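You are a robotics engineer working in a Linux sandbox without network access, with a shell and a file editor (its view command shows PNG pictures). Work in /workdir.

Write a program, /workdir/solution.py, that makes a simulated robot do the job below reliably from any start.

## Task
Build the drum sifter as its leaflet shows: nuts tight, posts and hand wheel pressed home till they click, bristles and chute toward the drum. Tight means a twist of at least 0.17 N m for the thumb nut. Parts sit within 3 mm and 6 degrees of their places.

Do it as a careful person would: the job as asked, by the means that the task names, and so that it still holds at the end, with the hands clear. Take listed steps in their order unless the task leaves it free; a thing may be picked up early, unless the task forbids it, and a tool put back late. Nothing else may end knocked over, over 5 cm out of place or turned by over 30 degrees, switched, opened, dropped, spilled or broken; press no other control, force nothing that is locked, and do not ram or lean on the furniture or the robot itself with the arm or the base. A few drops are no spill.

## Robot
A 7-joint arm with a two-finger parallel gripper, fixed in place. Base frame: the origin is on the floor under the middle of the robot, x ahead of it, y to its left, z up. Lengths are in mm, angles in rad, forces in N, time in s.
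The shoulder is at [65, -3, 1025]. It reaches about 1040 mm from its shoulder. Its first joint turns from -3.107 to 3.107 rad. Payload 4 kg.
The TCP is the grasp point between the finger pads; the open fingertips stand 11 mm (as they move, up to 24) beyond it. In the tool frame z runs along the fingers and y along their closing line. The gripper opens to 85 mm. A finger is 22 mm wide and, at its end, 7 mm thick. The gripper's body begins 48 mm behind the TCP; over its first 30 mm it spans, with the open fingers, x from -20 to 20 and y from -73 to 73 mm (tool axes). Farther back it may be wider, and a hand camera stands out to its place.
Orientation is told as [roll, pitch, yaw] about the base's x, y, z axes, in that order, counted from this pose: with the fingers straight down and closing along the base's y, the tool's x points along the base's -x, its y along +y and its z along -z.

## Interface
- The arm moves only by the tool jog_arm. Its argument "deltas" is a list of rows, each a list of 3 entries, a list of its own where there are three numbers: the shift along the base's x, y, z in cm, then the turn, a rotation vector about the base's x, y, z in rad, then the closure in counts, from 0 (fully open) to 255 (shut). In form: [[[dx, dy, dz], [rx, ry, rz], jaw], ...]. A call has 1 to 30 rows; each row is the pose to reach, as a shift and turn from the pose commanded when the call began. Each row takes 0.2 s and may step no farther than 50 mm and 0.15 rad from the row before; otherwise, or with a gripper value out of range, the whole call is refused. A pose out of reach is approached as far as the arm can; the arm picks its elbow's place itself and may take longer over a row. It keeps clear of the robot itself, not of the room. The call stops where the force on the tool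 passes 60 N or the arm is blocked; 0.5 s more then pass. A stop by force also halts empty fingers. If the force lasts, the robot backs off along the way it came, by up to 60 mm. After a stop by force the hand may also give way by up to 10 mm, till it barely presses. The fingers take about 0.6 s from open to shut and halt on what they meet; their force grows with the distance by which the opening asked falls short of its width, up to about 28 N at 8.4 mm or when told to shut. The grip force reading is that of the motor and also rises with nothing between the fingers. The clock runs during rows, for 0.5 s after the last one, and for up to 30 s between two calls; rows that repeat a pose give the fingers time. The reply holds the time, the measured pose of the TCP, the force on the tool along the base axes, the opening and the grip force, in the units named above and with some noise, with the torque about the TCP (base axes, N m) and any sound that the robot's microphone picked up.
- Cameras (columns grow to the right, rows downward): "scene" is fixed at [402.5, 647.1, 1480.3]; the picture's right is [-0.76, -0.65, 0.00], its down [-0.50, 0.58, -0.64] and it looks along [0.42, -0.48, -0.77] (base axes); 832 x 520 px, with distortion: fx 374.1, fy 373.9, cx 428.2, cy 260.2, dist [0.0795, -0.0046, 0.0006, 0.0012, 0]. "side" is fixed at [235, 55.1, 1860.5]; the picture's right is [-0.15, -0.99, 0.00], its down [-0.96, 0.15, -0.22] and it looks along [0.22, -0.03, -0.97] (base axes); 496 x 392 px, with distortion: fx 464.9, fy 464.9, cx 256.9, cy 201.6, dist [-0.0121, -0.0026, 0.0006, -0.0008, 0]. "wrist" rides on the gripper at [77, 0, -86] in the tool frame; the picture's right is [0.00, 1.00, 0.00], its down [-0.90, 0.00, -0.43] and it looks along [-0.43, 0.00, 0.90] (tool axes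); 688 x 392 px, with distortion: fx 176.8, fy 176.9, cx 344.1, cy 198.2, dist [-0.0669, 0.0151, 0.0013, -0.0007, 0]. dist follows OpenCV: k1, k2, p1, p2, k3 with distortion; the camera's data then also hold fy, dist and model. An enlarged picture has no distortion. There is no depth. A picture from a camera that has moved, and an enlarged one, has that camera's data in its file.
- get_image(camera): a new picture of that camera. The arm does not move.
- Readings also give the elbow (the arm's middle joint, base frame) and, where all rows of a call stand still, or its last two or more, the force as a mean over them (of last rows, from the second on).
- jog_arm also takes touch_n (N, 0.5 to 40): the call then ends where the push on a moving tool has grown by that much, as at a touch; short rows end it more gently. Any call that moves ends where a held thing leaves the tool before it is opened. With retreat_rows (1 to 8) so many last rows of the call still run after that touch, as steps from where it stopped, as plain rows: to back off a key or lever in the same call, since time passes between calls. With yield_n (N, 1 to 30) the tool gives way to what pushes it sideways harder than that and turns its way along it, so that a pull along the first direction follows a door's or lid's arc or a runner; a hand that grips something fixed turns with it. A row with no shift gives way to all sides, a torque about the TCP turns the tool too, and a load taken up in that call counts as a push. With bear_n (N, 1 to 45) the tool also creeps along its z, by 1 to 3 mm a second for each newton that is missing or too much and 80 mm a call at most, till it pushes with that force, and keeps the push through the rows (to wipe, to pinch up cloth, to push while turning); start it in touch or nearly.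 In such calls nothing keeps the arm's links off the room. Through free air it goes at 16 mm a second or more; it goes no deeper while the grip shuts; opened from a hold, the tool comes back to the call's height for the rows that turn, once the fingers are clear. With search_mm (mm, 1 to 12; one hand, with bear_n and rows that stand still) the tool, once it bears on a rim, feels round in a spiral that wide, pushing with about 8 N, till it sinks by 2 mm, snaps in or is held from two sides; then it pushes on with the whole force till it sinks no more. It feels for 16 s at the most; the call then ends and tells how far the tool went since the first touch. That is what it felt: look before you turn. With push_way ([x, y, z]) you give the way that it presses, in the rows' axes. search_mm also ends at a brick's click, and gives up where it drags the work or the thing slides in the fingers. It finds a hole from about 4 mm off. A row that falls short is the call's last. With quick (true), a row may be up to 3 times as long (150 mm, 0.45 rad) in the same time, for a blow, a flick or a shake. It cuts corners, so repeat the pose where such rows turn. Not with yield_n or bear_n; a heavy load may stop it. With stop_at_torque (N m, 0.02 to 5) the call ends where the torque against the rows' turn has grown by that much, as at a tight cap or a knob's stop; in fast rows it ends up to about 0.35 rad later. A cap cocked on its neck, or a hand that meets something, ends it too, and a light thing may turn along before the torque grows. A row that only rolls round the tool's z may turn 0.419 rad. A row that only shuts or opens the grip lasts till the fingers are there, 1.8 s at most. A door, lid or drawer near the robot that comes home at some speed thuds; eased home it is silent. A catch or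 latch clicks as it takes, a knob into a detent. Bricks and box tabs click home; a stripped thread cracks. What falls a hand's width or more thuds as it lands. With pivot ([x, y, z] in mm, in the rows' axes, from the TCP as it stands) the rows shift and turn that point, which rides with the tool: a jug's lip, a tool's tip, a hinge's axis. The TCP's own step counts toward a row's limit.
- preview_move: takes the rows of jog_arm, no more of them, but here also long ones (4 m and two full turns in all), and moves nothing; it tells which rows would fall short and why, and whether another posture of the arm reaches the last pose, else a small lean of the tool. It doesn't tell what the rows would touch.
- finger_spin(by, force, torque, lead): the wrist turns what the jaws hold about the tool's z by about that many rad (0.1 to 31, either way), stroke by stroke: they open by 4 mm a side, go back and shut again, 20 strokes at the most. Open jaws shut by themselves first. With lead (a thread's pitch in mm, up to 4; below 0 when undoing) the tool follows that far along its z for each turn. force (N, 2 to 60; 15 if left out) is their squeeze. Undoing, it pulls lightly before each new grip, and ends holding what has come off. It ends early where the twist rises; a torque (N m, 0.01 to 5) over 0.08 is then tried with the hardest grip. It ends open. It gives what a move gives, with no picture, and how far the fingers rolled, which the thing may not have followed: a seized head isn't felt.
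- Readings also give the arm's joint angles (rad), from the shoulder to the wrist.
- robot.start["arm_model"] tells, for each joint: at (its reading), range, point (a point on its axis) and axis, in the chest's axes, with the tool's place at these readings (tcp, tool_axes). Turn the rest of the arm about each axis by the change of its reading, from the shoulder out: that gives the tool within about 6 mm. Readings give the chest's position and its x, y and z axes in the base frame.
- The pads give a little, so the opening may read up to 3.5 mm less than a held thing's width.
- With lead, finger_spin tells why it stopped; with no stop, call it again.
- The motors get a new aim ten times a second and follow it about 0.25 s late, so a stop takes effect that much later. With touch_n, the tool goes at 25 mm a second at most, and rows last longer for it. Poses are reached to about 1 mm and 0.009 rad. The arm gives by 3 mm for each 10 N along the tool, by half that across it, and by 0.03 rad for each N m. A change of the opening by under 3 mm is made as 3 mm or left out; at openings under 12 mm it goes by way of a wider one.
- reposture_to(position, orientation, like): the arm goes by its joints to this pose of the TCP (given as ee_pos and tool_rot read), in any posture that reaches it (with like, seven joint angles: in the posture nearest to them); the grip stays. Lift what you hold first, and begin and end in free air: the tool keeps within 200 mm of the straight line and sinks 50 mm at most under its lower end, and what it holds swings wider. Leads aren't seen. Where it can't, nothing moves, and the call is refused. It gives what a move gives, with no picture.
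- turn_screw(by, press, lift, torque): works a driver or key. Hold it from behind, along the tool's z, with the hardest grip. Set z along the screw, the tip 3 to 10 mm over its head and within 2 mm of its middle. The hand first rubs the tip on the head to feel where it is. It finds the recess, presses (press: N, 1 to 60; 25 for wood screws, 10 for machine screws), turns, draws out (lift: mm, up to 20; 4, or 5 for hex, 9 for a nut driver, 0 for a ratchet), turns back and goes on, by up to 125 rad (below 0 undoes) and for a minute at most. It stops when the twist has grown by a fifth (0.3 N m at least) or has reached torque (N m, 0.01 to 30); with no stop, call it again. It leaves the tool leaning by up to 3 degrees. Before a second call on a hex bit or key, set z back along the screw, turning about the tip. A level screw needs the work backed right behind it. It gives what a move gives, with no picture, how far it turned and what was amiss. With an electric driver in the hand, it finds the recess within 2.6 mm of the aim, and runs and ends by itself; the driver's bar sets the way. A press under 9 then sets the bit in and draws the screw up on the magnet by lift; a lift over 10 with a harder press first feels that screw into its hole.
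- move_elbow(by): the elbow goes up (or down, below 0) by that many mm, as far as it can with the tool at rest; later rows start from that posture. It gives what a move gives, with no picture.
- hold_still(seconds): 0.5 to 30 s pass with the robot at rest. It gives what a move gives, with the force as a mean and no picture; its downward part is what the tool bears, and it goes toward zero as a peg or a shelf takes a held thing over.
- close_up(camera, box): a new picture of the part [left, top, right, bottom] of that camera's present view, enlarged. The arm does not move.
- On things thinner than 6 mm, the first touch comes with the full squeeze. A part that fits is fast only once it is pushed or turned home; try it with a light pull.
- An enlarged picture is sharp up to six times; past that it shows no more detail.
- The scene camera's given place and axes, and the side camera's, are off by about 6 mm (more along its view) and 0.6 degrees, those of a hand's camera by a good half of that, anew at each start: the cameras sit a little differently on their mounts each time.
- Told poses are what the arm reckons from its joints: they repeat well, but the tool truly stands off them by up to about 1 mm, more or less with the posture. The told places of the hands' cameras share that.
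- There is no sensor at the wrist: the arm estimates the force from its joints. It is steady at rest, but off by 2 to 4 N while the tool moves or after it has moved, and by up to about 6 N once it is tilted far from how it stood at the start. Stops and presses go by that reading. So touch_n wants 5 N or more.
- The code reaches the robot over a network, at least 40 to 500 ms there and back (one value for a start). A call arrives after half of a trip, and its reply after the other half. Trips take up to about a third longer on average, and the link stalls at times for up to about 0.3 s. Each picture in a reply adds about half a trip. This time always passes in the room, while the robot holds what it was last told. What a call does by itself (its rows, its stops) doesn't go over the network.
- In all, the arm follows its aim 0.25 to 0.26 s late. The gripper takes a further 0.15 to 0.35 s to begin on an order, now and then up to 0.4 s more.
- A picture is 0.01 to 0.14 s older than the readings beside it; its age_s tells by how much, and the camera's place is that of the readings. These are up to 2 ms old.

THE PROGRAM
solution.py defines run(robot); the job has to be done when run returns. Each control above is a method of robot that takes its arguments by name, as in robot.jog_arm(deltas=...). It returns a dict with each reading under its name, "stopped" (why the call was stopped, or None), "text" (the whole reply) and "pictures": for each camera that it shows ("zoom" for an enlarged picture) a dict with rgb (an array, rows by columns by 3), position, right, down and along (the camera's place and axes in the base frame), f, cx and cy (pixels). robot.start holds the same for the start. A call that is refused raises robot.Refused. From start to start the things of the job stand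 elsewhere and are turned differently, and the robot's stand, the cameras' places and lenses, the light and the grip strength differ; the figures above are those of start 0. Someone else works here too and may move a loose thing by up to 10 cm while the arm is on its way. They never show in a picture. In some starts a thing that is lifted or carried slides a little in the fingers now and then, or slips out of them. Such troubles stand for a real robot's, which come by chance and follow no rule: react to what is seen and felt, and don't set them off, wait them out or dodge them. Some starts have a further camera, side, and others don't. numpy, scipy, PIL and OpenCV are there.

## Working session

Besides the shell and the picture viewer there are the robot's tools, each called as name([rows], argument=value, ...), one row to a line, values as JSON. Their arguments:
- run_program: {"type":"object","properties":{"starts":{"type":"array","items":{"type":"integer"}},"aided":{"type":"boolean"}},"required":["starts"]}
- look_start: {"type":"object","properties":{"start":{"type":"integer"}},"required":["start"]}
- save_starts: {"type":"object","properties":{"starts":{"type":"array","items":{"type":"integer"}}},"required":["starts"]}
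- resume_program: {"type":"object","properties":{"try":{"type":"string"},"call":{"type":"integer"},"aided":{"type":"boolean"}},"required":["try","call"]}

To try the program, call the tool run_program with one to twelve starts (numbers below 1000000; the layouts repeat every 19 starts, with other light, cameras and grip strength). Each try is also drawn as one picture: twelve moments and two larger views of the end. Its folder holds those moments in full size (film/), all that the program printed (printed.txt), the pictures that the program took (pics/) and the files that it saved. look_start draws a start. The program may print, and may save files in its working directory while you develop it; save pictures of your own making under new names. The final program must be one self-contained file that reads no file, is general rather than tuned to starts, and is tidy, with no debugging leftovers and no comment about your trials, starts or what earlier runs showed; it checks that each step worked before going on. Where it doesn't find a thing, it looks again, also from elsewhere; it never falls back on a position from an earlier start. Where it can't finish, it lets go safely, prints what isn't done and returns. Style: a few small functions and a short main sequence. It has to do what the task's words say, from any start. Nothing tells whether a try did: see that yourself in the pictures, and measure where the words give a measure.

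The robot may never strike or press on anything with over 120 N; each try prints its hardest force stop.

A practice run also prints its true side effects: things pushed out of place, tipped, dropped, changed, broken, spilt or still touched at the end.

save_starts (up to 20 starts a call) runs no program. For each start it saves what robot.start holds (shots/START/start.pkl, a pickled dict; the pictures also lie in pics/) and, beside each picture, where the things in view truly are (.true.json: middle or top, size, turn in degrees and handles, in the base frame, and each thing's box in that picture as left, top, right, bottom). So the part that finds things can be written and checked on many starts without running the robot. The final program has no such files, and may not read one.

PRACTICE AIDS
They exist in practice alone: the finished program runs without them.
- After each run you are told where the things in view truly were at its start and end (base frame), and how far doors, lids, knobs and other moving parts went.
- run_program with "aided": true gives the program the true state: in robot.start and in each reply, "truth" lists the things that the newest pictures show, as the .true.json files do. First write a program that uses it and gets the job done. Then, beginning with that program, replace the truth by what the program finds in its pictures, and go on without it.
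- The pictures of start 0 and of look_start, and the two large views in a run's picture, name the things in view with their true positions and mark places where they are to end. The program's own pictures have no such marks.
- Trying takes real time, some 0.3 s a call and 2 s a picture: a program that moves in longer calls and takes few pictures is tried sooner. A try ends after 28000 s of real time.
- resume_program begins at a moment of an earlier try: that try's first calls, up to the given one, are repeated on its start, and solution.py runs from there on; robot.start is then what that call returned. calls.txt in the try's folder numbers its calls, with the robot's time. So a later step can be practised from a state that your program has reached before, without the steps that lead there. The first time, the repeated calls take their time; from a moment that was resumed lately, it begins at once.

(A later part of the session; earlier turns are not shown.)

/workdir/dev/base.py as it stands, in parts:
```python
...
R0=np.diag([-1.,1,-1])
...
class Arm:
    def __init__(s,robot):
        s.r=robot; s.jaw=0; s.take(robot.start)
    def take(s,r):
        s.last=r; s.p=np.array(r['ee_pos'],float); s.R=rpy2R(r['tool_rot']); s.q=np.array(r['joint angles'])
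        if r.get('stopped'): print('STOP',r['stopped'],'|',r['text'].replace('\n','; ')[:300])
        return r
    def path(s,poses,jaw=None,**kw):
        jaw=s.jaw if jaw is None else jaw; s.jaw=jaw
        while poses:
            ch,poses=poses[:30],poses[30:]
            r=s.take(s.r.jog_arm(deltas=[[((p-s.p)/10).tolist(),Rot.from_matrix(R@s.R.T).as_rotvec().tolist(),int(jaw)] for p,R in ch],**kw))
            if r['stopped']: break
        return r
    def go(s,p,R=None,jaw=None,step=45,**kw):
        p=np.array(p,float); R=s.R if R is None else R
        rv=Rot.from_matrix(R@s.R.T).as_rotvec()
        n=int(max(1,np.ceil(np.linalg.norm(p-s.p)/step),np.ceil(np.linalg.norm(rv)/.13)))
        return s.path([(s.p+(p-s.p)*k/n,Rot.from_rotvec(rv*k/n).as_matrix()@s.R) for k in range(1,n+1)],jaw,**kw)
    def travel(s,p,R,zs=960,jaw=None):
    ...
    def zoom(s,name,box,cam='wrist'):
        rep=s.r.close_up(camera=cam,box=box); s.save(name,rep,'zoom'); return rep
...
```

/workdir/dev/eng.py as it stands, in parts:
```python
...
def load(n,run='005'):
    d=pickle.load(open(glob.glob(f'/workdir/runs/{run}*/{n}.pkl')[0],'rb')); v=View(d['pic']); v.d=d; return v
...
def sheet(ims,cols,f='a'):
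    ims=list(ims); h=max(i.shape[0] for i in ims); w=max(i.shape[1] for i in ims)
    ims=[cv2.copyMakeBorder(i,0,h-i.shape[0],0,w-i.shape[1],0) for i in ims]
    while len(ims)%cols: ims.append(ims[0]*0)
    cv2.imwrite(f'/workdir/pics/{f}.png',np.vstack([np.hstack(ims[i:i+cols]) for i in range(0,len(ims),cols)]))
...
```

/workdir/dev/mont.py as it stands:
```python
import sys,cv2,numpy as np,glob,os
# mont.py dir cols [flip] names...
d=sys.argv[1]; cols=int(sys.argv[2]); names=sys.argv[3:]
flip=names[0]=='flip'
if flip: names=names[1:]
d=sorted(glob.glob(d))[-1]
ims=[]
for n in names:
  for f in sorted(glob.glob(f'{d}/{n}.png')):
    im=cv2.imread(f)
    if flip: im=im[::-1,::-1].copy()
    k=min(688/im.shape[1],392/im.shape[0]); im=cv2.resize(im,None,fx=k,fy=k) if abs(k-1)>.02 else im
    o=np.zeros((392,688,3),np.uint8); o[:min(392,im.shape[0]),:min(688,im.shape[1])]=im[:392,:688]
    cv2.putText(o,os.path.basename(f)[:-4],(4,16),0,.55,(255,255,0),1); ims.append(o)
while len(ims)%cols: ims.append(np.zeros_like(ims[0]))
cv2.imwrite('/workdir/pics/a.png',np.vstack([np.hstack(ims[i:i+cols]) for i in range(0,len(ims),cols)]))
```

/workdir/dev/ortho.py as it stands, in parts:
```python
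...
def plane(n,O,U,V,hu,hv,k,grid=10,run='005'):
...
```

```bash
cd /workdir/dev; rm ../pics/a.png; python3 - <<'E'
from ortho import *
from eng import sheet
o=[]
for n in 'f0 f150 f255 s0 s255 b0'.split():
    d=load(n,'007'); R=d['R']; U=R[:,0] if n[0]=='s' else R[:,1]
    im=plane(n,d['p']-R[:,2]*100,U,-R[:,2],120,140,2.5,run='007'); o.append((255*(im/255)**.6).astype('u1'))
sheet(o,3)
E
```

```text
(no output)
```

View /workdir/pics/a.png

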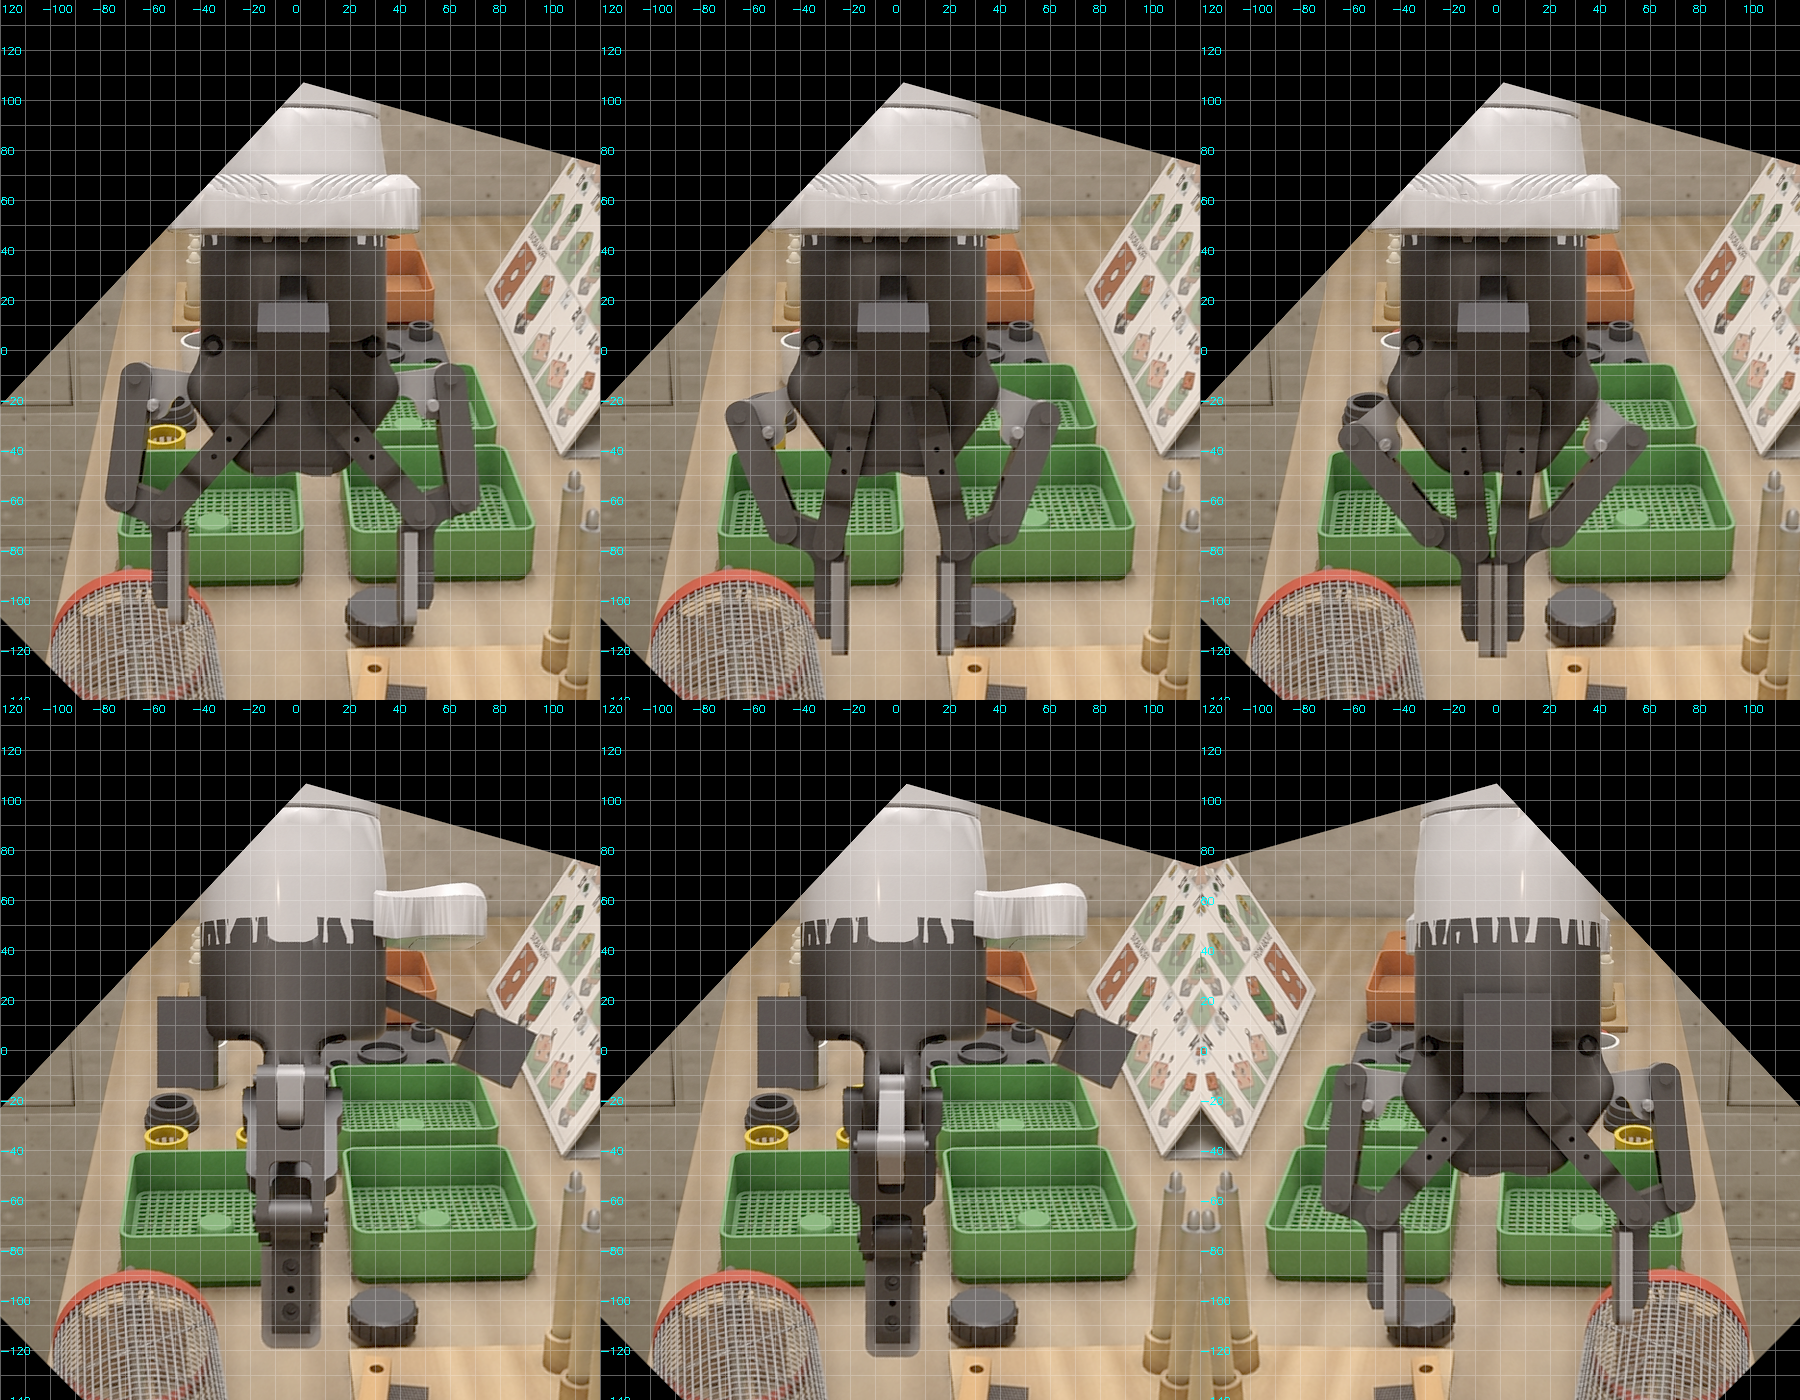

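```bash
cd /workdir; cat > dev/exp.py <<'E'
def pose(R=np.eye(3), p=(0,0,0)):
    T=np.eye(4); T[:3,:3]=R; T[:3,3]=p; return T
def shift(x=0,y=0,z=0): return pose(p=(x,y,z))
def turn(x=0,y=0,z=0): return pose(Rot.from_rotvec([x,y,z]).as_matrix())
inv=np.linalg.inv; D=np.pi/180; pi=np.pi
def cnt(w): return int(np.clip(255*(1-w/85.3),0,255))
def tip(w): return 11+np.sqrt(57.15**2-(w/2-4.9)**2)-43.6
def G(p,yaw,depth,w,tilt=0,roll=0): return shift(*p)@turn(z=yaw)@turn(x=roll)@turn(y=tilt)@pose(R0)@shift(z=depth-tip(w))
def say(tag,r):
    ex=[l for l in r['text'].split('\n') if not l.startswith(('time_s','ee_pos','tool_rot','force:','moment:','gripper_width','grip_force','joint','elbow','chest'))]
    print(tag,r['ee_pos'],r['tool_rot'],'F',r['force'],'M',r['moment'],'w',r['gripper_width'],r['grip_force'],ex)
def goT(a,T,**k): return a.go(T[:3,3],T[:3,:3],**k)
def trav(a,T,**k): return a.travel(T[:3,3],T[:3,:3],**k)
def fine(a,T,n=2):
    e=[]
    for k in range(n):
        e.append(((a.p-T[:3,3]).round(1).tolist(),round(Rot.from_matrix(a.R@T[:3,:3].T).magnitude(),4))); goT(a,T)
    print('  fine',e,(a.p-T[:3,3]).round(1),round(Rot.from_matrix(a.R@T[:3,:3].T).magnitude(),4))
def jaw(a,w): return a.path([(a.p,a.R)],jaw=cnt(w))
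def pick(a,T,w,up=50):
    trav(a,shift(z=up)@T,jaw=cnt(w),zs=1010); goT(a,shift(z=10)@T,step=15); goT(a,T); say('closed',jaw(a,0)); g=pose(a.R,a.p)
    say('lift',goT(a,shift(z=30)@T,step=8)); return g
def place(a,T,w,name,up=30,over=3,touch=8):
    trav(a,shift(z=up+30)@T,zs=1010); goT(a,shift(z=up)@T,step=10); fine(a,shift(z=up)@T)
    a.zoom(name,[194,130,494,301]); print('  target',T[:3,3].round(1))
    say('down',goT(a,shift(z=-over)@T,step=5,touch_n=touch)); say('open',jaw(a,w)); a.go(a.p+[0,0,50],step=12); a.zoom(name+'b',[194,130,494,301])
B=shift(574.06,46.34,740)@turn(z=-90.22*D); H=17.5
def xfer(a,P,Q,g,w,name,**k):
    t=pick(a,P@g,w); place(a,Q@inv(P)@t,w,name,**k)
def P(x,y,z,yaw): return shift(x,y,z)@turn(z=yaw*D)
E
cat dev/base.py dev/exp.py > solution.py; cat >> solution.py <<'E'
def run(robot):
    a=Arm(robot)
    xfer(a,P(415.5,144.2,740,-87.8),B@shift(-36,0,H),G((0,-48.75,30),0,20,2.5,roll=-.1),20,'long',up=15)
    xfer(a,P(380.15,-.67,740,107.5-180),B@shift(72,0,H),G((0,0,30),-pi/2,15,58),72,'short',up=15)
    xfer(a,P(604.8,356.6,749,-90),B@shift(-120,0,H),G((0,0,100),-pi/2,32,18),36,'stand1',up=135)
    xfer(a,P(604.8,406.6,749,-90),B@shift(120,0,H),G((0,0,100),-pi/2,32,18),36,'stand2',up=135)
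    Pd=P(376.53,-219.9,803,-94.03)
    t=pick(a,Pd@G((90.5,0,0),0,13,8,tilt=.1),28)
    a.go(a.p+[0,0,50],step=8); say('still',robot.hold_still(seconds=2)); a.zoom('drum',[144,0,544,228]); a.zoom('drums',[560,130,760,290],'scene')
    place(a,B@shift(0,0,H+95)@inv(Pd)@t,28,'drum2',up=20)
E
```

```text
(no output)
```

run_program(starts=[0])

```text
start 0: the program ran to its end; ended at 139 s after 91 calls; force stops 0; side effects: none; picture: runs/008_start0/film.png
truly, at the start (base frame, mm): long catch pan middle [416.0, 143.0, 755.0], turned -88.0 degrees; short catch pan middle [380.0, -1.0, 755.0], turned 108.0 degrees; drum stand middle [605.0, 405.0, 799.0], turned -90.0 degrees; axle keeper middle [724.0, 336.0, 746.0], turned 101.0 degrees; drum stand middle [605.0, 355.0, 799.0], turned -90.0 degrees; axle keeper middle [506.0, 329.0, 755.0], turned -12.0 degrees; mesh drum middle [376.0, -233.0, 802.0], turned 176.0 degrees; drum brush middle [552.0, -206.0, 758.0], turned -90.0 degrees; feed hopper middle [405.0, 331.0, 784.0], turned -8.0 degrees; thumb nut middle [430.0, 452.0, 747.0], turned -25.0 degrees; thumb nut middle [509.0, 398.0, 756.0], turned -110.0 degrees; thumb nut middle [730.0, 419.0, 747.0], turned 61.0 degrees; thumb nut middle [767.0, 241.0, 747.0], turned 94.0 degrees; hand wheel middle [563.0, -371.0, 752.0], turned -48.0 degrees; metal post middle [658.0, -155.0, 824.0], turned -90.0 degrees; metal post middle [658.0, -205.0, 824.0], turned -90.0 degrees
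truly, at the end (base frame, mm): long catch pan middle [574.0, 82.0, 773.0], turned -90.0 degrees; short catch pan middle [638.0, -59.0, 791.0], turned 10.0 degrees; drum stand middle [574.0, -75.0, 808.0], turned -90.0 degrees; axle keeper middle [724.0, 336.0, 746.0], turned 101.0 degrees; drum stand middle [574.0, 165.0, 808.0], turned -91.0 degrees; axle keeper middle [506.0, 329.0, 755.0], turned -11.0 degrees; mesh drum middle [574.0, 33.0, 852.0], turned 180.0 degrees; drum brush middle [552.0, -206.0, 758.0], turned -90.0 degrees; feed hopper middle [405.0, 331.0, 784.0], turned -8.0 degrees; thumb nut middle [430.0, 452.0, 747.0], turned -25.0 degrees; thumb nut middle [509.0, 398.0, 756.0], turned -109.0 degrees; thumb nut middle [730.0, 419.0, 747.0], turned 61.0 degrees; thumb nut middle [767.0, 241.0, 747.0], turned 94.0 degrees; hand wheel middle [563.0, -371.0, 752.0], turned -48.0 degrees; metal post middle [658.0, -155.0, 824.0], turned -90.0 degrees; metal post middle [658.0, -205.0, 824.0], turned -90.0 degrees
4, -1.2] M [-0.01, 0.19, 0.11] w 17.9 27.8 ['mean force: [1.36, 0.31, -0.36]']
lift [605.5, 406.9, 872.8] [0.0, 0.0, -3.138] F [1.1, -0.3, -1.1] M [0.14, 0.17, 0.03] w 17.9 28.2 []
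  fine [([0.0, -0.2, -1.0], 0.0075), ([0.0, -0.4, 1.2], 0.0043)] [ 0.1 -0.  -0.3] 0.0044
  target [572.8 -74.3 849.2]
STOP stopped in row 6: the force on the tool changed by as much as was asked; the commanded pose now lies on the row's line, as far along as the tool got | time_s: 104.0; ee_pos: [573.5, -73.9, 966.5]; tool_rot: [0.0, 0.002, 3.135]; force: [1.9, -1.2, 0.6]; moment: [0.32, 0.15, 0.15]; gripper_width: 17.9; grip_force: 27.9; joint angles: [0.241, 0.611, 0.675, 1.377, -0.384, 1.283, 0.445]; elbow: [299.0, 52.0, 1367.0]; joints allow a turn about the tool'
down [573.5, -73.9, 966.5] [0.0, 0.002, 3.135] F [1.9, -1.2, 0.6] M [0.32, 0.15, 0.15] w 17.9 27.9 ["stopped in row 6: the force on the tool changed by as much as was asked; the commanded pose now lies on the row's line, as far along as the tool got"]
open [573.5, -74.0, 966.5] [-0.007, -0.003, 3.135] F [1.4, -1.2, 0.0] M [0.28, 0.12, -0.01] w 36.5 0.1 ['mean force: [1.68, -1.43, 0.12]']
closed [370.8, -311.2, 815.0] [-0.002, 0.099, -1.642] F [1.2, -0.2, 0.7] M [0.19, 0.19, 0.14] w 7.7 27.0 ['mean force: [1.27, -0.08, 0.62]']
lift [370.3, -312.2, 844.7] [0.005, 0.099, -1.642] F [2.9, -1.7, -4.8] M [0.12, 0.38, -0.01] w 7.7 27.8 []
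still [369.4, -312.1, 894.5] [0.004, 0.1, -1.643] F [0.9, -0.9, -2.6] M [-0.02, 0.14, 0.01] w 7.7 27.7 ['mean force: [0.94, -0.88, -2.64]']
  fine [([0.4, -0.2, 10.7], 0.0084), ([0.3, -0.3, 5.4], 0.0111)] [0.4 0.1 0.3] 0.0028
  target [574.4 -45.1 864.5]
STOP stopped in row 5: the force on the tool changed by as much as was asked; the commanded pose now lies on the row's line, as far along as the tool got | time_s: 134.6; ee_pos: [573.7, -45.2, 854.3]; tool_rot: [-0.019, 0.103, -1.576]; force: [0.0, -1.4, -2.6]; moment: [0.35, -0.02, 0.09]; gripper_width: 7.2; grip_force: 28.1; joint angles: [0.0, 0.703, 0.251, 1.506, -0.307, 1.009, 1.936]; elbow: [334.1, -6.2, 1345.0]; joints allow a turn about the to
down [573.7, -45.2, 854.3] [-0.019, 0.103, -1.576] F [0.0, -1.4, -2.6] M [0.35, -0.02, 0.09] w 7.2 28.1 ["stopped in row 5: the force on the tool changed by as much as was asked; the commanded pose now lies on the row's line, as far along as the tool got"]
open [573.4, -44.2, 853.8] [-0.019, 0.089, -1.576] F [1.0, -2.3, 0.2] M [0.3, 0.24, 0.0] w 28.0 0.1 ['mean force: [0.3, -1.97, -0.39]']
```

```bash
cd /workdir; cut -c1-170 runs/008*/printed.txt | grep -v STOP | head -28; python3 dev/mont.py 'runs/008*' 3 short shortb stand1 stand1b drum drums drum2 drum2b longb
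```

```text
closed [367.9, 142.2, 776.5] [-0.084, -0.003, -1.536] F [1.2, -0.7, 4.2] M [0.03, -0.25, 0.04] w 6.1 26.9 ['mean force: [1.33, -0.61, 2.59]']
lift [366.3, 142.2, 803.1] [-0.11, 0.004, -1.531] F [2.4, -0.9, -1.9] M [0.34, 0.46, -0.11] w 2.9 23.2 []
  fine [([0.2, 0.4, 1.3], 0.0066), ([0.5, 0.4, 0.9], 0.005)] [-0.3 -0.1 -0.1] 0.001
  target [526.6  82.4 794. ]
down [528.4, 82.7, 802.5] [-0.066, -0.005, -1.578] F [2.0, 0.2, 2.1] M [0.02, -0.3, -0.03] w 4.0 24.4 ["stopped in row 4: the force on the tool changed by as much as was 
open [528.4, 82.6, 802.7] [-0.066, -0.005, -1.578] F [1.9, -0.6, 0.1] M [0.28, 0.28, 0.09] w 20.0 0.1 ['mean force: [1.5, 0.19, 0.71]']
closed [379.7, -1.4, 773.7] [0.002, 0.003, -2.84] F [1.5, -0.8, 2.2] M [0.12, 0.15, 0.15] w 2.9 22.6 ['mean force: [0.82, 0.2, 2.58]']
lift [380.1, -0.1, 803.3] [0.007, 0.0, -2.838] F [1.0, 0.6, -0.3] M [0.08, 0.01, -0.08] w 2.9 23.0 []
  fine [([2.9, -1.2, 10.2], 0.043), ([3.1, -1.4, 7.0], 0.0261)] [ 3.4 -0.9  7. ] 0.0193
  target [573.1 -26.2 791.2]
down [578.9, -26.6, 815.2] [-0.03, 0.038, 3.131] F [0.8, 0.2, 5.0] M [0.41, -0.12, 0.15] w 3.2 22.8 ["stopped in row 3: the force on the tool changed by as much as was as
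open [579.2, -26.7, 815.1] [-0.031, 0.037, 3.131] F [1.1, -0.6, -0.3] M [0.2, 0.27, 0.11] w 72.3 0.0 ['mean force: [1.09, -0.09, 0.51]']
closed [604.3, 356.3, 841.9] [0.004, 0.005, -3.139] F [1.6, -1.2, 1.1] M [0.08, 0.28, -0.04] w 17.9 28.4 ['mean force: [1.69, -0.97, 1.19]']
lift [605.4, 356.8, 871.5] [-0.005, -0.004, 3.135] F [0.0, -1.1, -1.7] M [0.21, -0.11, -0.01] w 17.9 27.2 []
  fine [([-0.5, 0.3, -0.3], 0.0027), ([0.5, -0.7, 1.1], 0.0027)] [-0.4  0.4 -0.9] 0.0027
  target [574.  166.  850.4]
down [574.5, 166.1, 850.6] [0.009, 0.007, -3.136] F [1.8, -1.4, 4.6] M [0.1, 0.47, 0.16] w 17.9 27.5 []
open [574.4, 166.1, 850.7] [0.009, 0.007, -3.136] F [2.0, -0.8, 1.5] M [0.09, 0.35, 0.16] w 36.5 0.1 ['mean force: [2.04, -0.88, 1.47]']
bad q [ 0.64  1.16  0.    0.   -0.    1.98 -0.64]
closed [604.0, 406.0, 840.7] [-0.002, 0.0, 3.135] F [1.6, 0.4, -1.2] M [-0.01, 0.19, 0.11] w 17.9 27.8 ['mean force: [1.36, 0.31, -0.36]']
lift [605.5, 406.9, 872.8] [0.0, 0.0, -3.138] F [1.1, -0.3, -1.1] M [0.14, 0.17, 0.03] w 17.9 28.2 []
  fine [([0.0, -0.2, -1.0], 0.0075), ([0.0, -0.4, 1.2], 0.0043)] [ 0.1 -0.  -0.3] 0.0044
  target [572.8 -74.3 849.2]
down [573.5, -73.9, 966.5] [0.0, 0.002, 3.135] F [1.9, -1.2, 0.6] M [0.32, 0.15, 0.15] w 17.9 27.9 ["stopped in row 6: the force on the tool changed by as much as was ask
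open [573.5, -74.0, 966.5] [-0.007, -0.003, 3.135] F [1.4, -1.2, 0.0] M [0.28, 0.12, -0.01] w 36.5 0.1 ['mean force: [1.68, -1.43, 0.12]']
closed [370.8, -311.2, 815.0] [-0.002, 0.099, -1.642] F [1.2, -0.2, 0.7] M [0.19, 0.19, 0.14] w 7.7 27.0 ['mean force: [1.27, -0.08, 0.62]']
lift [370.3, -312.2, 844.7] [0.005, 0.099, -1.642] F [2.9, -1.7, -4.8] M [0.12, 0.38, -0.01] w 7.7 27.8 []
still [369.4, -312.1, 894.5] [0.004, 0.1, -1.643] F [0.9, -0.9, -2.6] M [-0.02, 0.14, 0.01] w 7.7 27.7 ['mean force: [0.94, -0.88, -2.64]']
```

View /workdir/pics/a.png

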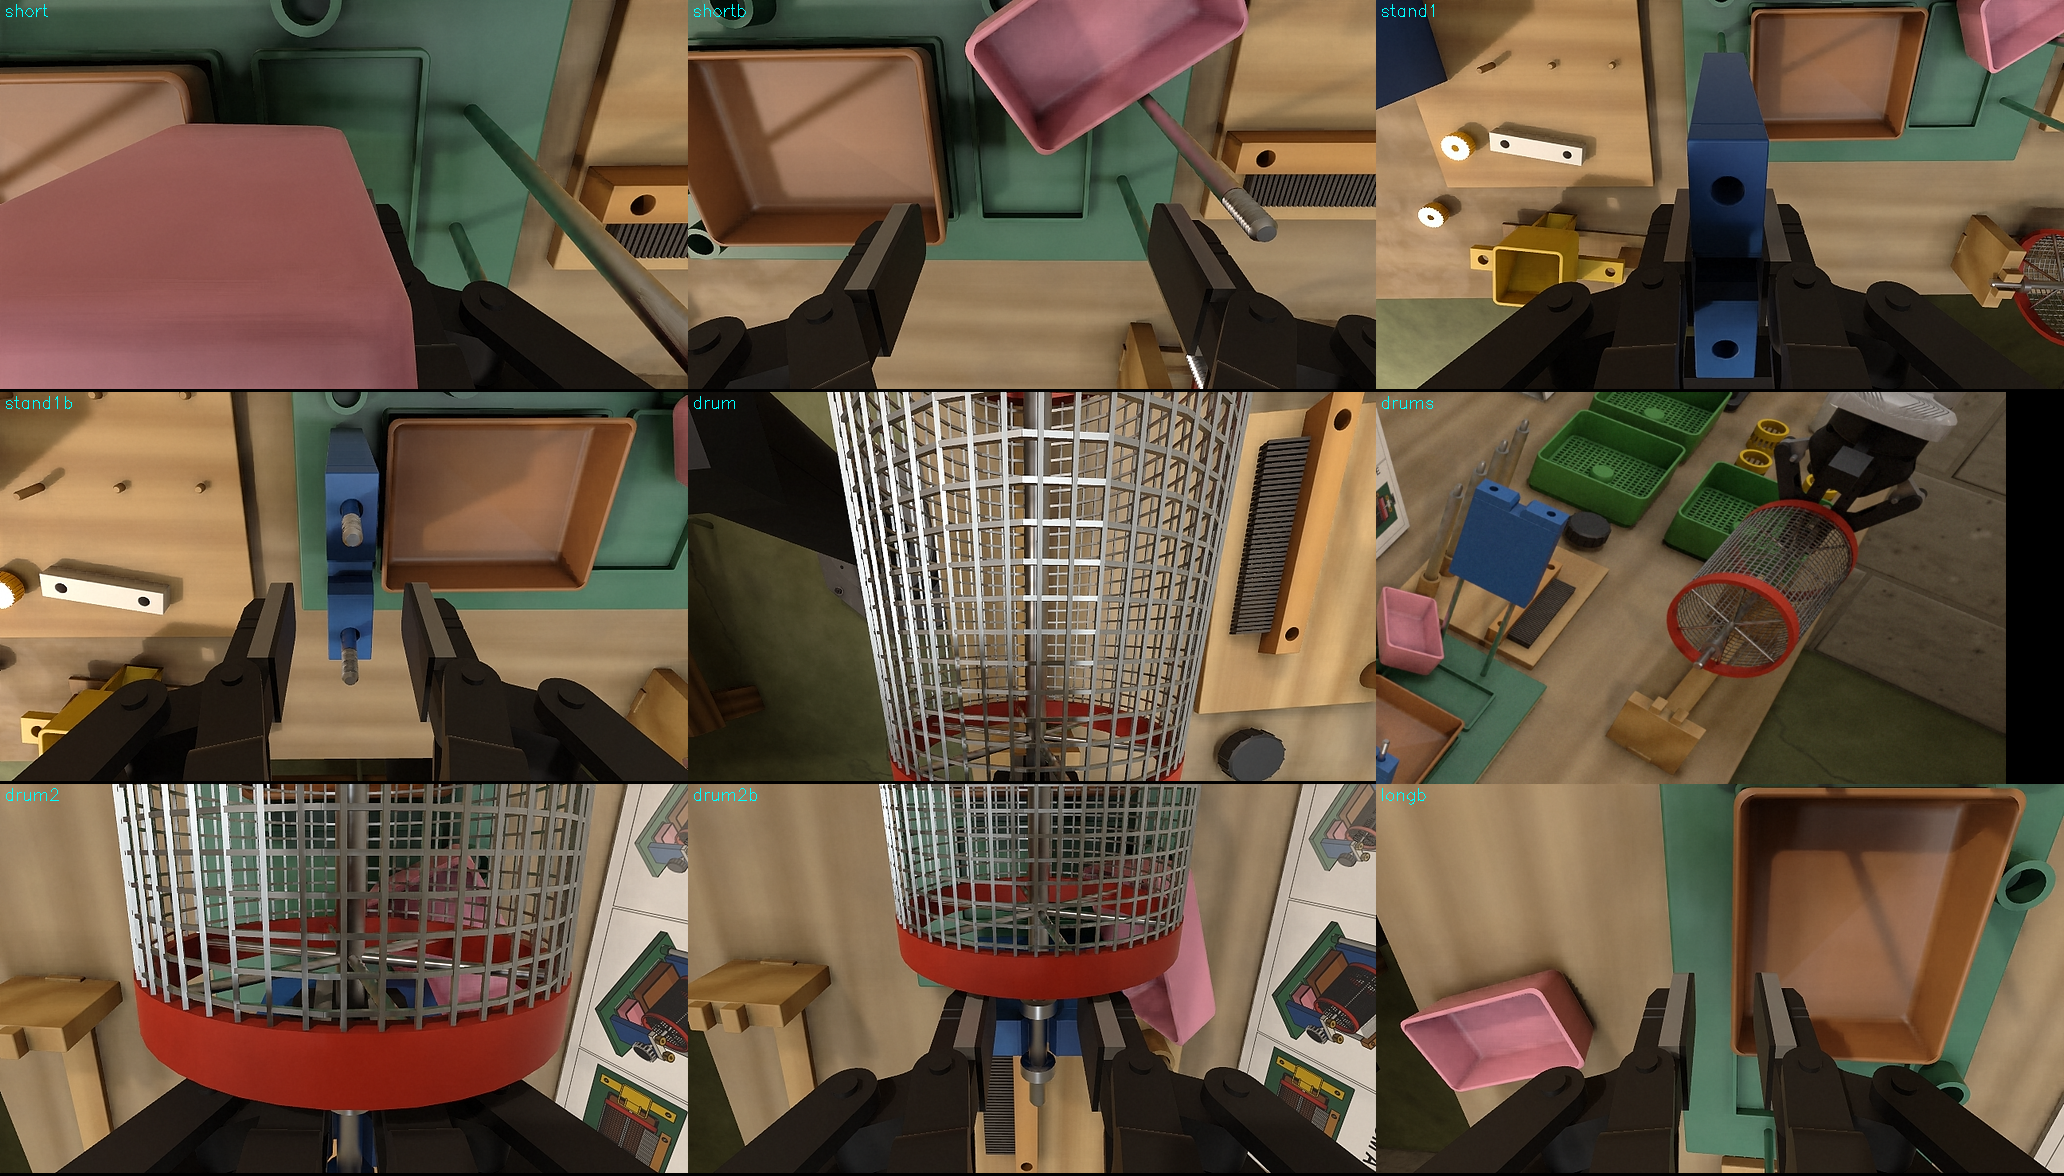

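```bash
cd /workdir; ls runs/008*/film; sed -n 10,24p runs/008*/calls.txt | tr '\n' ';'; python3 -c "
import cv2; im=cv2.imread('runs/008_start0/film.png'); print(im.shape)"
```

```text
00_0s.png
01_11s.png
02_23s.png
03_41s.png
04_51s.png
05_62s.png
06_76s.png
07_87s.png
08_98s.png
09_118s.png
10_131s.png
11_139s.png
10 15.9 s jog_arm;11 17.4 s jog_arm;12 18.4 s jog_arm;13 19.3 s jog_arm;14 19.5 s close_up;15 21.2 s jog_arm;16 23.0 s jog_arm;17 24.7 s jog_arm;18 25.0 s close_up;19 26.6 s jog_arm;20 29.4 s jog_arm;21 31.2 s jog_arm;22 32.5 s jog_arm;23 33.5 s jog_arm;24 35.6 s jog_arm;(1000, 1280, 3)
```

View /workdir/runs/008_start0/film.png

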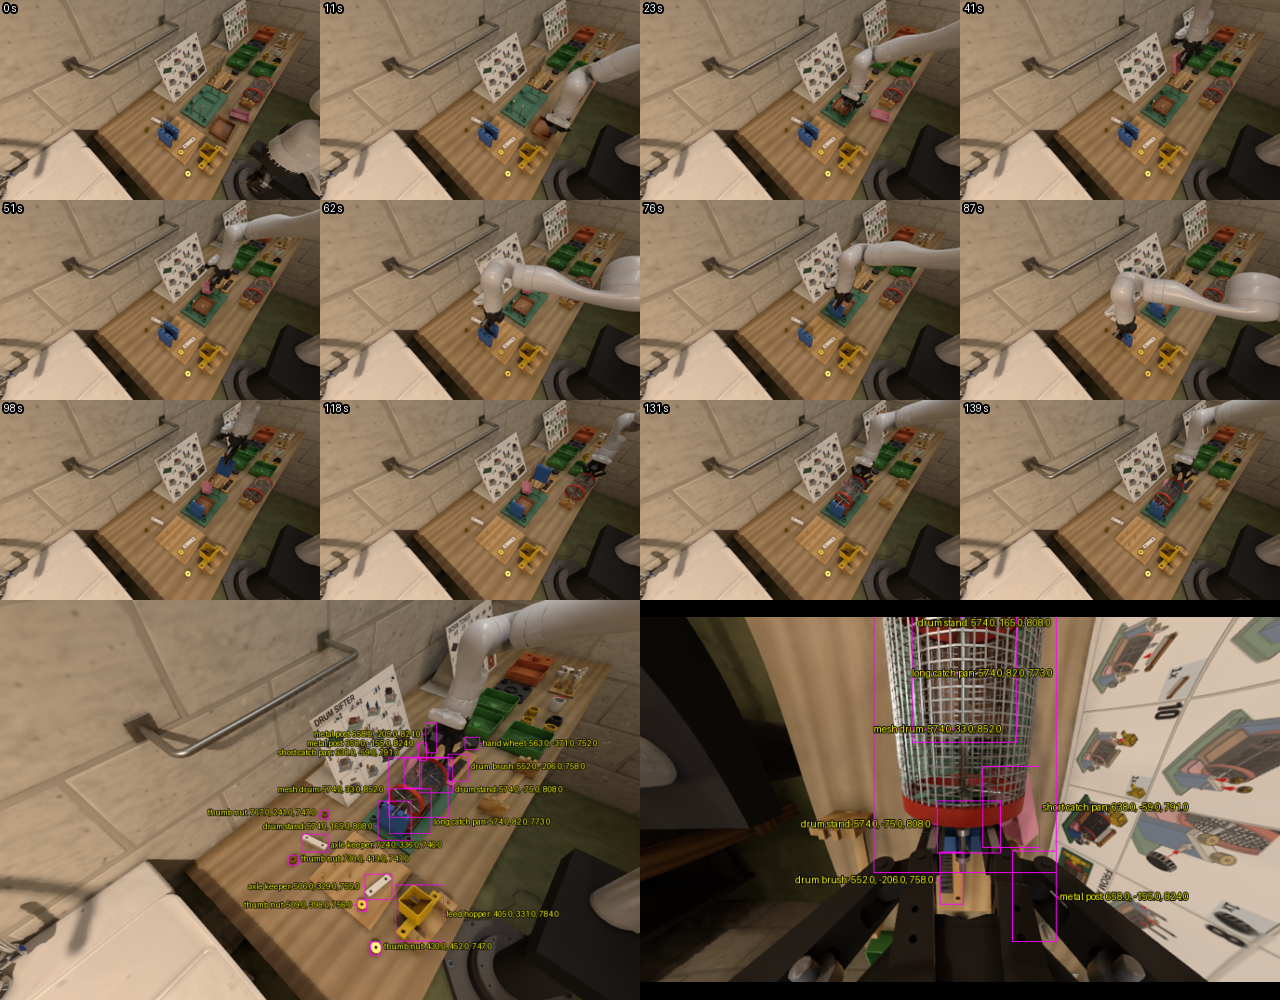

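```bash
cd /workdir; sed -i 's/H=17.5/H=18/' dev/exp.py; cat dev/base.py dev/exp.py > solution.py; cat >> solution.py <<'E'
def run(robot):
    a=Arm(robot); a.take(robot.hold_still(seconds=.5)) if 0 else None
    Z=[194,130,494,301]
    T=P(380.15,-.67,740,107.5-180)@G((0,0,30),-pi/2,15,58)
    trav(a,shift(z=50)@T,jaw=cnt(72),zs=1010); a.zoom('p0',Z); goT(a,shift(z=10)@T,step=15); goT(a,T); a.zoom('p1',Z)
    for k,w in enumerate([62,57,52,45]):
        say(w,jaw(a,w)); a.zoom(f'p{k+2}',Z)
E
sed -i 's/s.r=robot; s.jaw=0; s.take(robot.start)/s.r=robot; s.jaw=0; s.take(robot.start if "ee_pos" in robot.start else robot.hold_still(seconds=.5))/' solution.py dev/base.py
```

```text
(no output)
```

resume_program(try="runs/008_start0", call=17)

```text
start 0: the program ran to its end; ended at 42 s after 15 calls; force stops 0; side effects: dr short is still touched; picture: runs/009_start0/film.png
truly, at the start (base frame, mm): long catch pan middle [416.0, 143.0, 755.0], turned -88.0 degrees; short catch pan middle [380.0, -1.0, 755.0], turned 108.0 degrees; drum stand middle [605.0, 405.0, 799.0], turned -90.0 degrees; axle keeper middle [724.0, 336.0, 746.0], turned 101.0 degrees; drum stand middle [605.0, 355.0, 799.0], turned -90.0 degrees; axle keeper middle [506.0, 329.0, 755.0], turned -12.0 degrees; mesh drum middle [376.0, -233.0, 802.0], turned 176.0 degrees; drum brush middle [552.0, -206.0, 758.0], turned -90.0 degrees; feed hopper middle [405.0, 331.0, 784.0], turned -8.0 degrees; thumb nut middle [430.0, 452.0, 747.0], turned -25.0 degrees; thumb nut middle [509.0, 398.0, 756.0], turned -110.0 degrees; thumb nut middle [730.0, 419.0, 747.0], turned 61.0 degrees; thumb nut middle [767.0, 241.0, 747.0], turned 94.0 degrees; hand wheel middle [563.0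, -371.0, 752.0], turned -48.0 degrees; metal post middle [658.0, -155.0, 824.0], turned -90.0 degrees; metal post middle [658.0, -205.0, 824.0], turned -90.0 degrees
truly, at the end (base frame, mm): long catch pan middle [574.0, 82.0, 774.0], turned -90.0 degrees; short catch pan middle [401.0, 31.0, 789.0], turned 104.0 degrees; drum stand middle [605.0, 405.0, 799.0], turned -90.0 degrees; axle keeper middle [724.0, 336.0, 746.0], turned 101.0 degrees; drum stand middle [605.0, 355.0, 799.0], turned -90.0 degrees; axle keeper middle [506.0, 329.0, 755.0], turned -12.0 degrees; mesh drum middle [376.0, -233.0, 802.0], turned 176.0 degrees; drum brush middle [552.0, -206.0, 758.0], turned -90.0 degrees; feed hopper middle [405.0, 331.0, 784.0], turned -8.0 degrees; thumb nut middle [430.0, 452.0, 747.0], turned -25.0 degrees; thumb nut middle [509.0, 398.0, 756.0], turned -110.0 degrees; thumb nut middle [730.0, 419.0, 747.0], turned 61.0 degrees; thumb nut middle [767.0, 241.0, 747.0], turned 94.0 degrees; hand wheel middle [563.0, -371.0, 752.0], turned -48.0 degrees; metal post middle [658.0, -155.0, 824.0], turned -90.0 degrees; metal post middle [658.0, -205.0, 824.0], turned -90.0 degrees
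62 [380.0, -0.4, 774.1] [0.004, 0.003, -2.831] F [0.5, 1.4, 3.4] M [-0.07, 0.13, 0.15] w 65.6 1.3 ['mean force: [0.47, 1.2, 4.03]']
57 [380.1, -0.6, 774.1] [-0.002, -0.002, -2.833] F [0.8, 1.2, 3.7] M [0.0, 0.15, -0.07] w 61.1 0.8 ['mean force: [0.71, 1.31, 3.65]']
52 [379.4, -1.5, 773.9] [0.0, 0.004, -2.836] F [0.3, -0.7, 3.9] M [0.29, 0.24, 0.13] w 56.3 0.7 ['mean force: [0.09, 0.42, 3.89]']
45 [379.8, -0.4, 772.5] [0.0, 0.002, -2.836] F [0.5, -0.3, -0.4] M [0.36, 0.07, 0.05] w 45.6 0.7 ['mean force: [0.54, -0.18, 1.79]']
```

```bash
cd /workdir; python3 dev/mont.py 'runs/009*' 3 'p?'
```

```text
(no output)
```

View /workdir/pics/a.png

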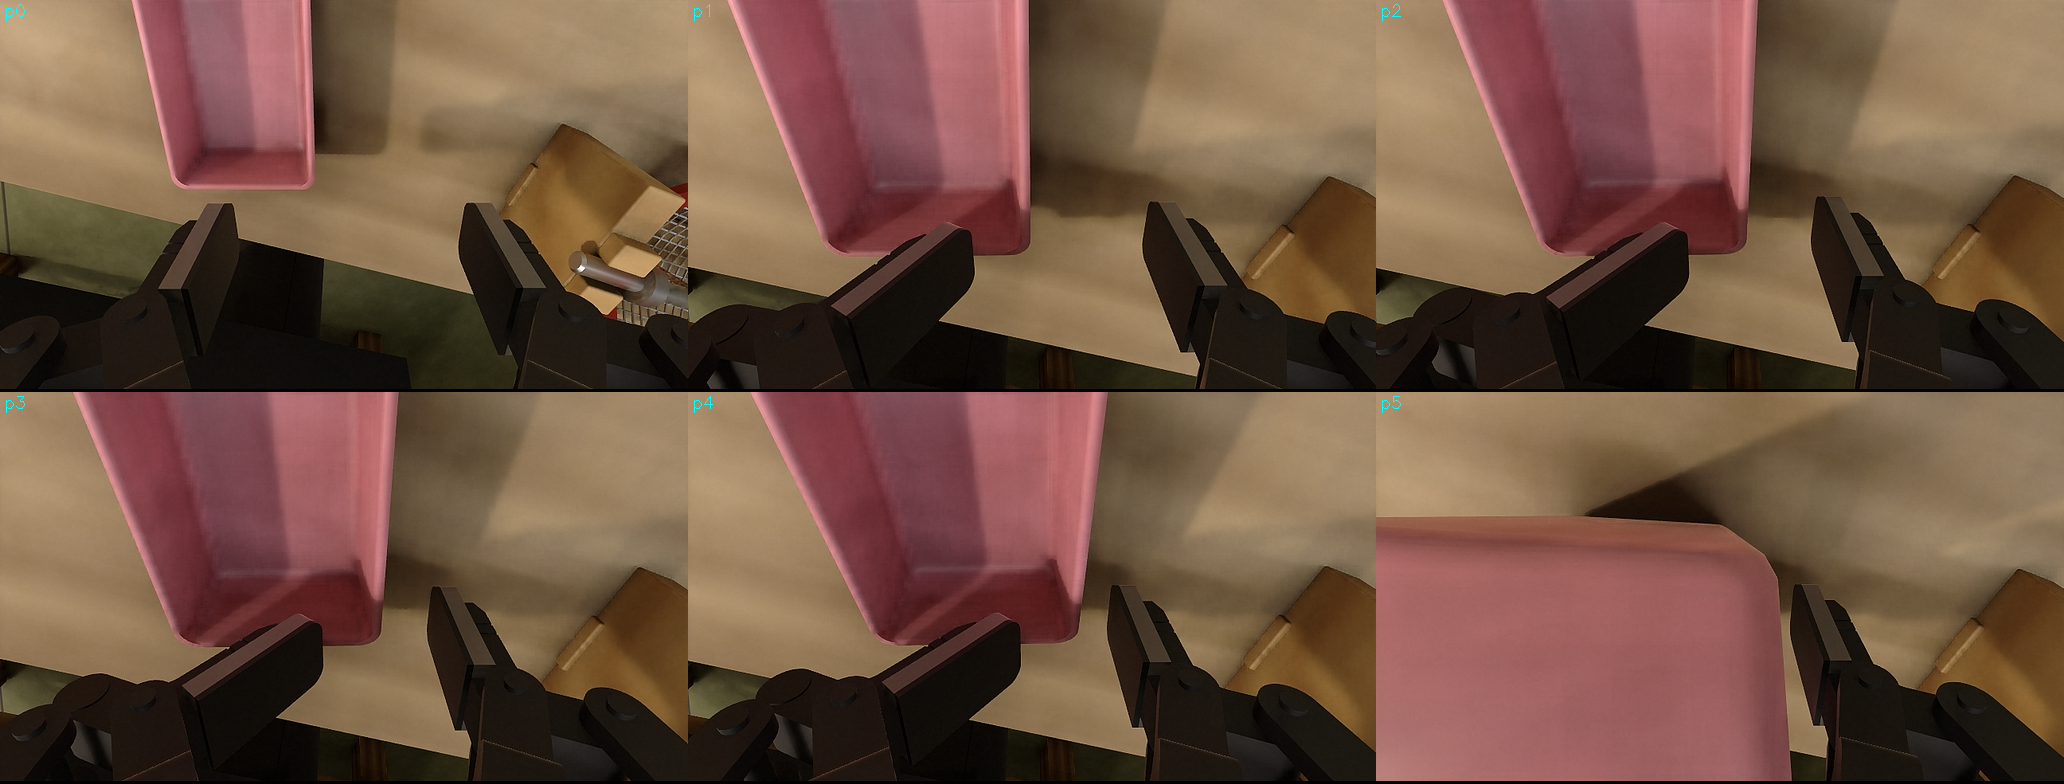

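```bash
cd /workdir; cat >> dev/exp.py <<'E'
def press(a,T,w,name,up=30,over=3,bear=8,rel=True):
    trav(a,shift(z=up+30)@T,zs=1010); goT(a,shift(z=up)@T,step=10); fine(a,shift(z=up)@T,1)
    a.zoom(name,[194,130,494,301]); print('  target',T[:3,3].round(1))
    for k in range(4):
        r=goT(a,shift(z=-over)@T,step=5,touch_n=bear); say('down',r)
        if a.p[2]<T[2,3]+1.5: break
    if rel: say('open',jaw(a,w)); a.go(a.p+[0,0,50],step=12); a.zoom(name+'b',[194,130,494,301])
def xf(a,P,Q,g,w,name,**k):
    t=pick(a,P@g,w); press(a,Q@inv(P)@t,w,name,**k)
E
sed -i "s/if r.get('stopped'): print.*/pass/" dev/base.py
cat dev/base.py dev/exp.py > solution.py; cat >> solution.py <<'E'
def run(robot):
    a=Arm(robot)
    xf(a,P(604.8,356.6,749,-90),B@shift(-120,0,H),G((0,0,100),-pi/2,32,18),36,'stand1',up=135)
    xf(a,P(604.8,406.6,749,-90),B@shift(120,0,H),G((0,0,100),-pi/2,32,18),36,'stand2',up=135)
    Pd=P(376.53,-219.9,803,-94.03)
    t=pick(a,Pd@G((90.5,0,0),0,13,8,tilt=.1),28)
    press(a,B@shift(0,0,H+94)@inv(Pd)@t,28,'drum2',up=30)
    xf(a,P(505.7,330.7,749,-11.9),B@shift(-120,0,H+100),G((0,0,12),-pi/2,10,18),36,'keep1',up=35)
    xf(a,P(724,337.6,740,101),B@shift(120,0,H+100),G((0,0,12),pi/2,10,18,tilt=-.35)if 0 else G((0,0,12),-pi/2,8,18,tilt=-.35),36,'keep2',up=35)
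    for (x,y,z),(u,v) in [((508.6,399.4,749),(-120,-27)),((430,453.5,740),(120,-27))]:
        t=pick(a,P(x,y,z,0)@G((0,0,15),-pi/2,10,22),36)
        T=B@shift(u,v,142.5)@turn(z=0)@inv(P(x,y,z,0))@t
        press(a,T,36,f'nut{u}',up=10,over=6,bear=5,rel=False)
        for k in range(3):
            r=a.take(robot.finger_spin(by=31,force=20,torque=.25,lead=1)); say('spin',r); a.zoom(f'nut{u}s{k}',[244,170,444,284])
            if r['stopped']: break
        a.jaw=cnt(36); a.go(a.p+[0,0,50],step=12); a.zoom(f'nut{u}b',[244,130,444,244])
E
```

```text
(no output)
```

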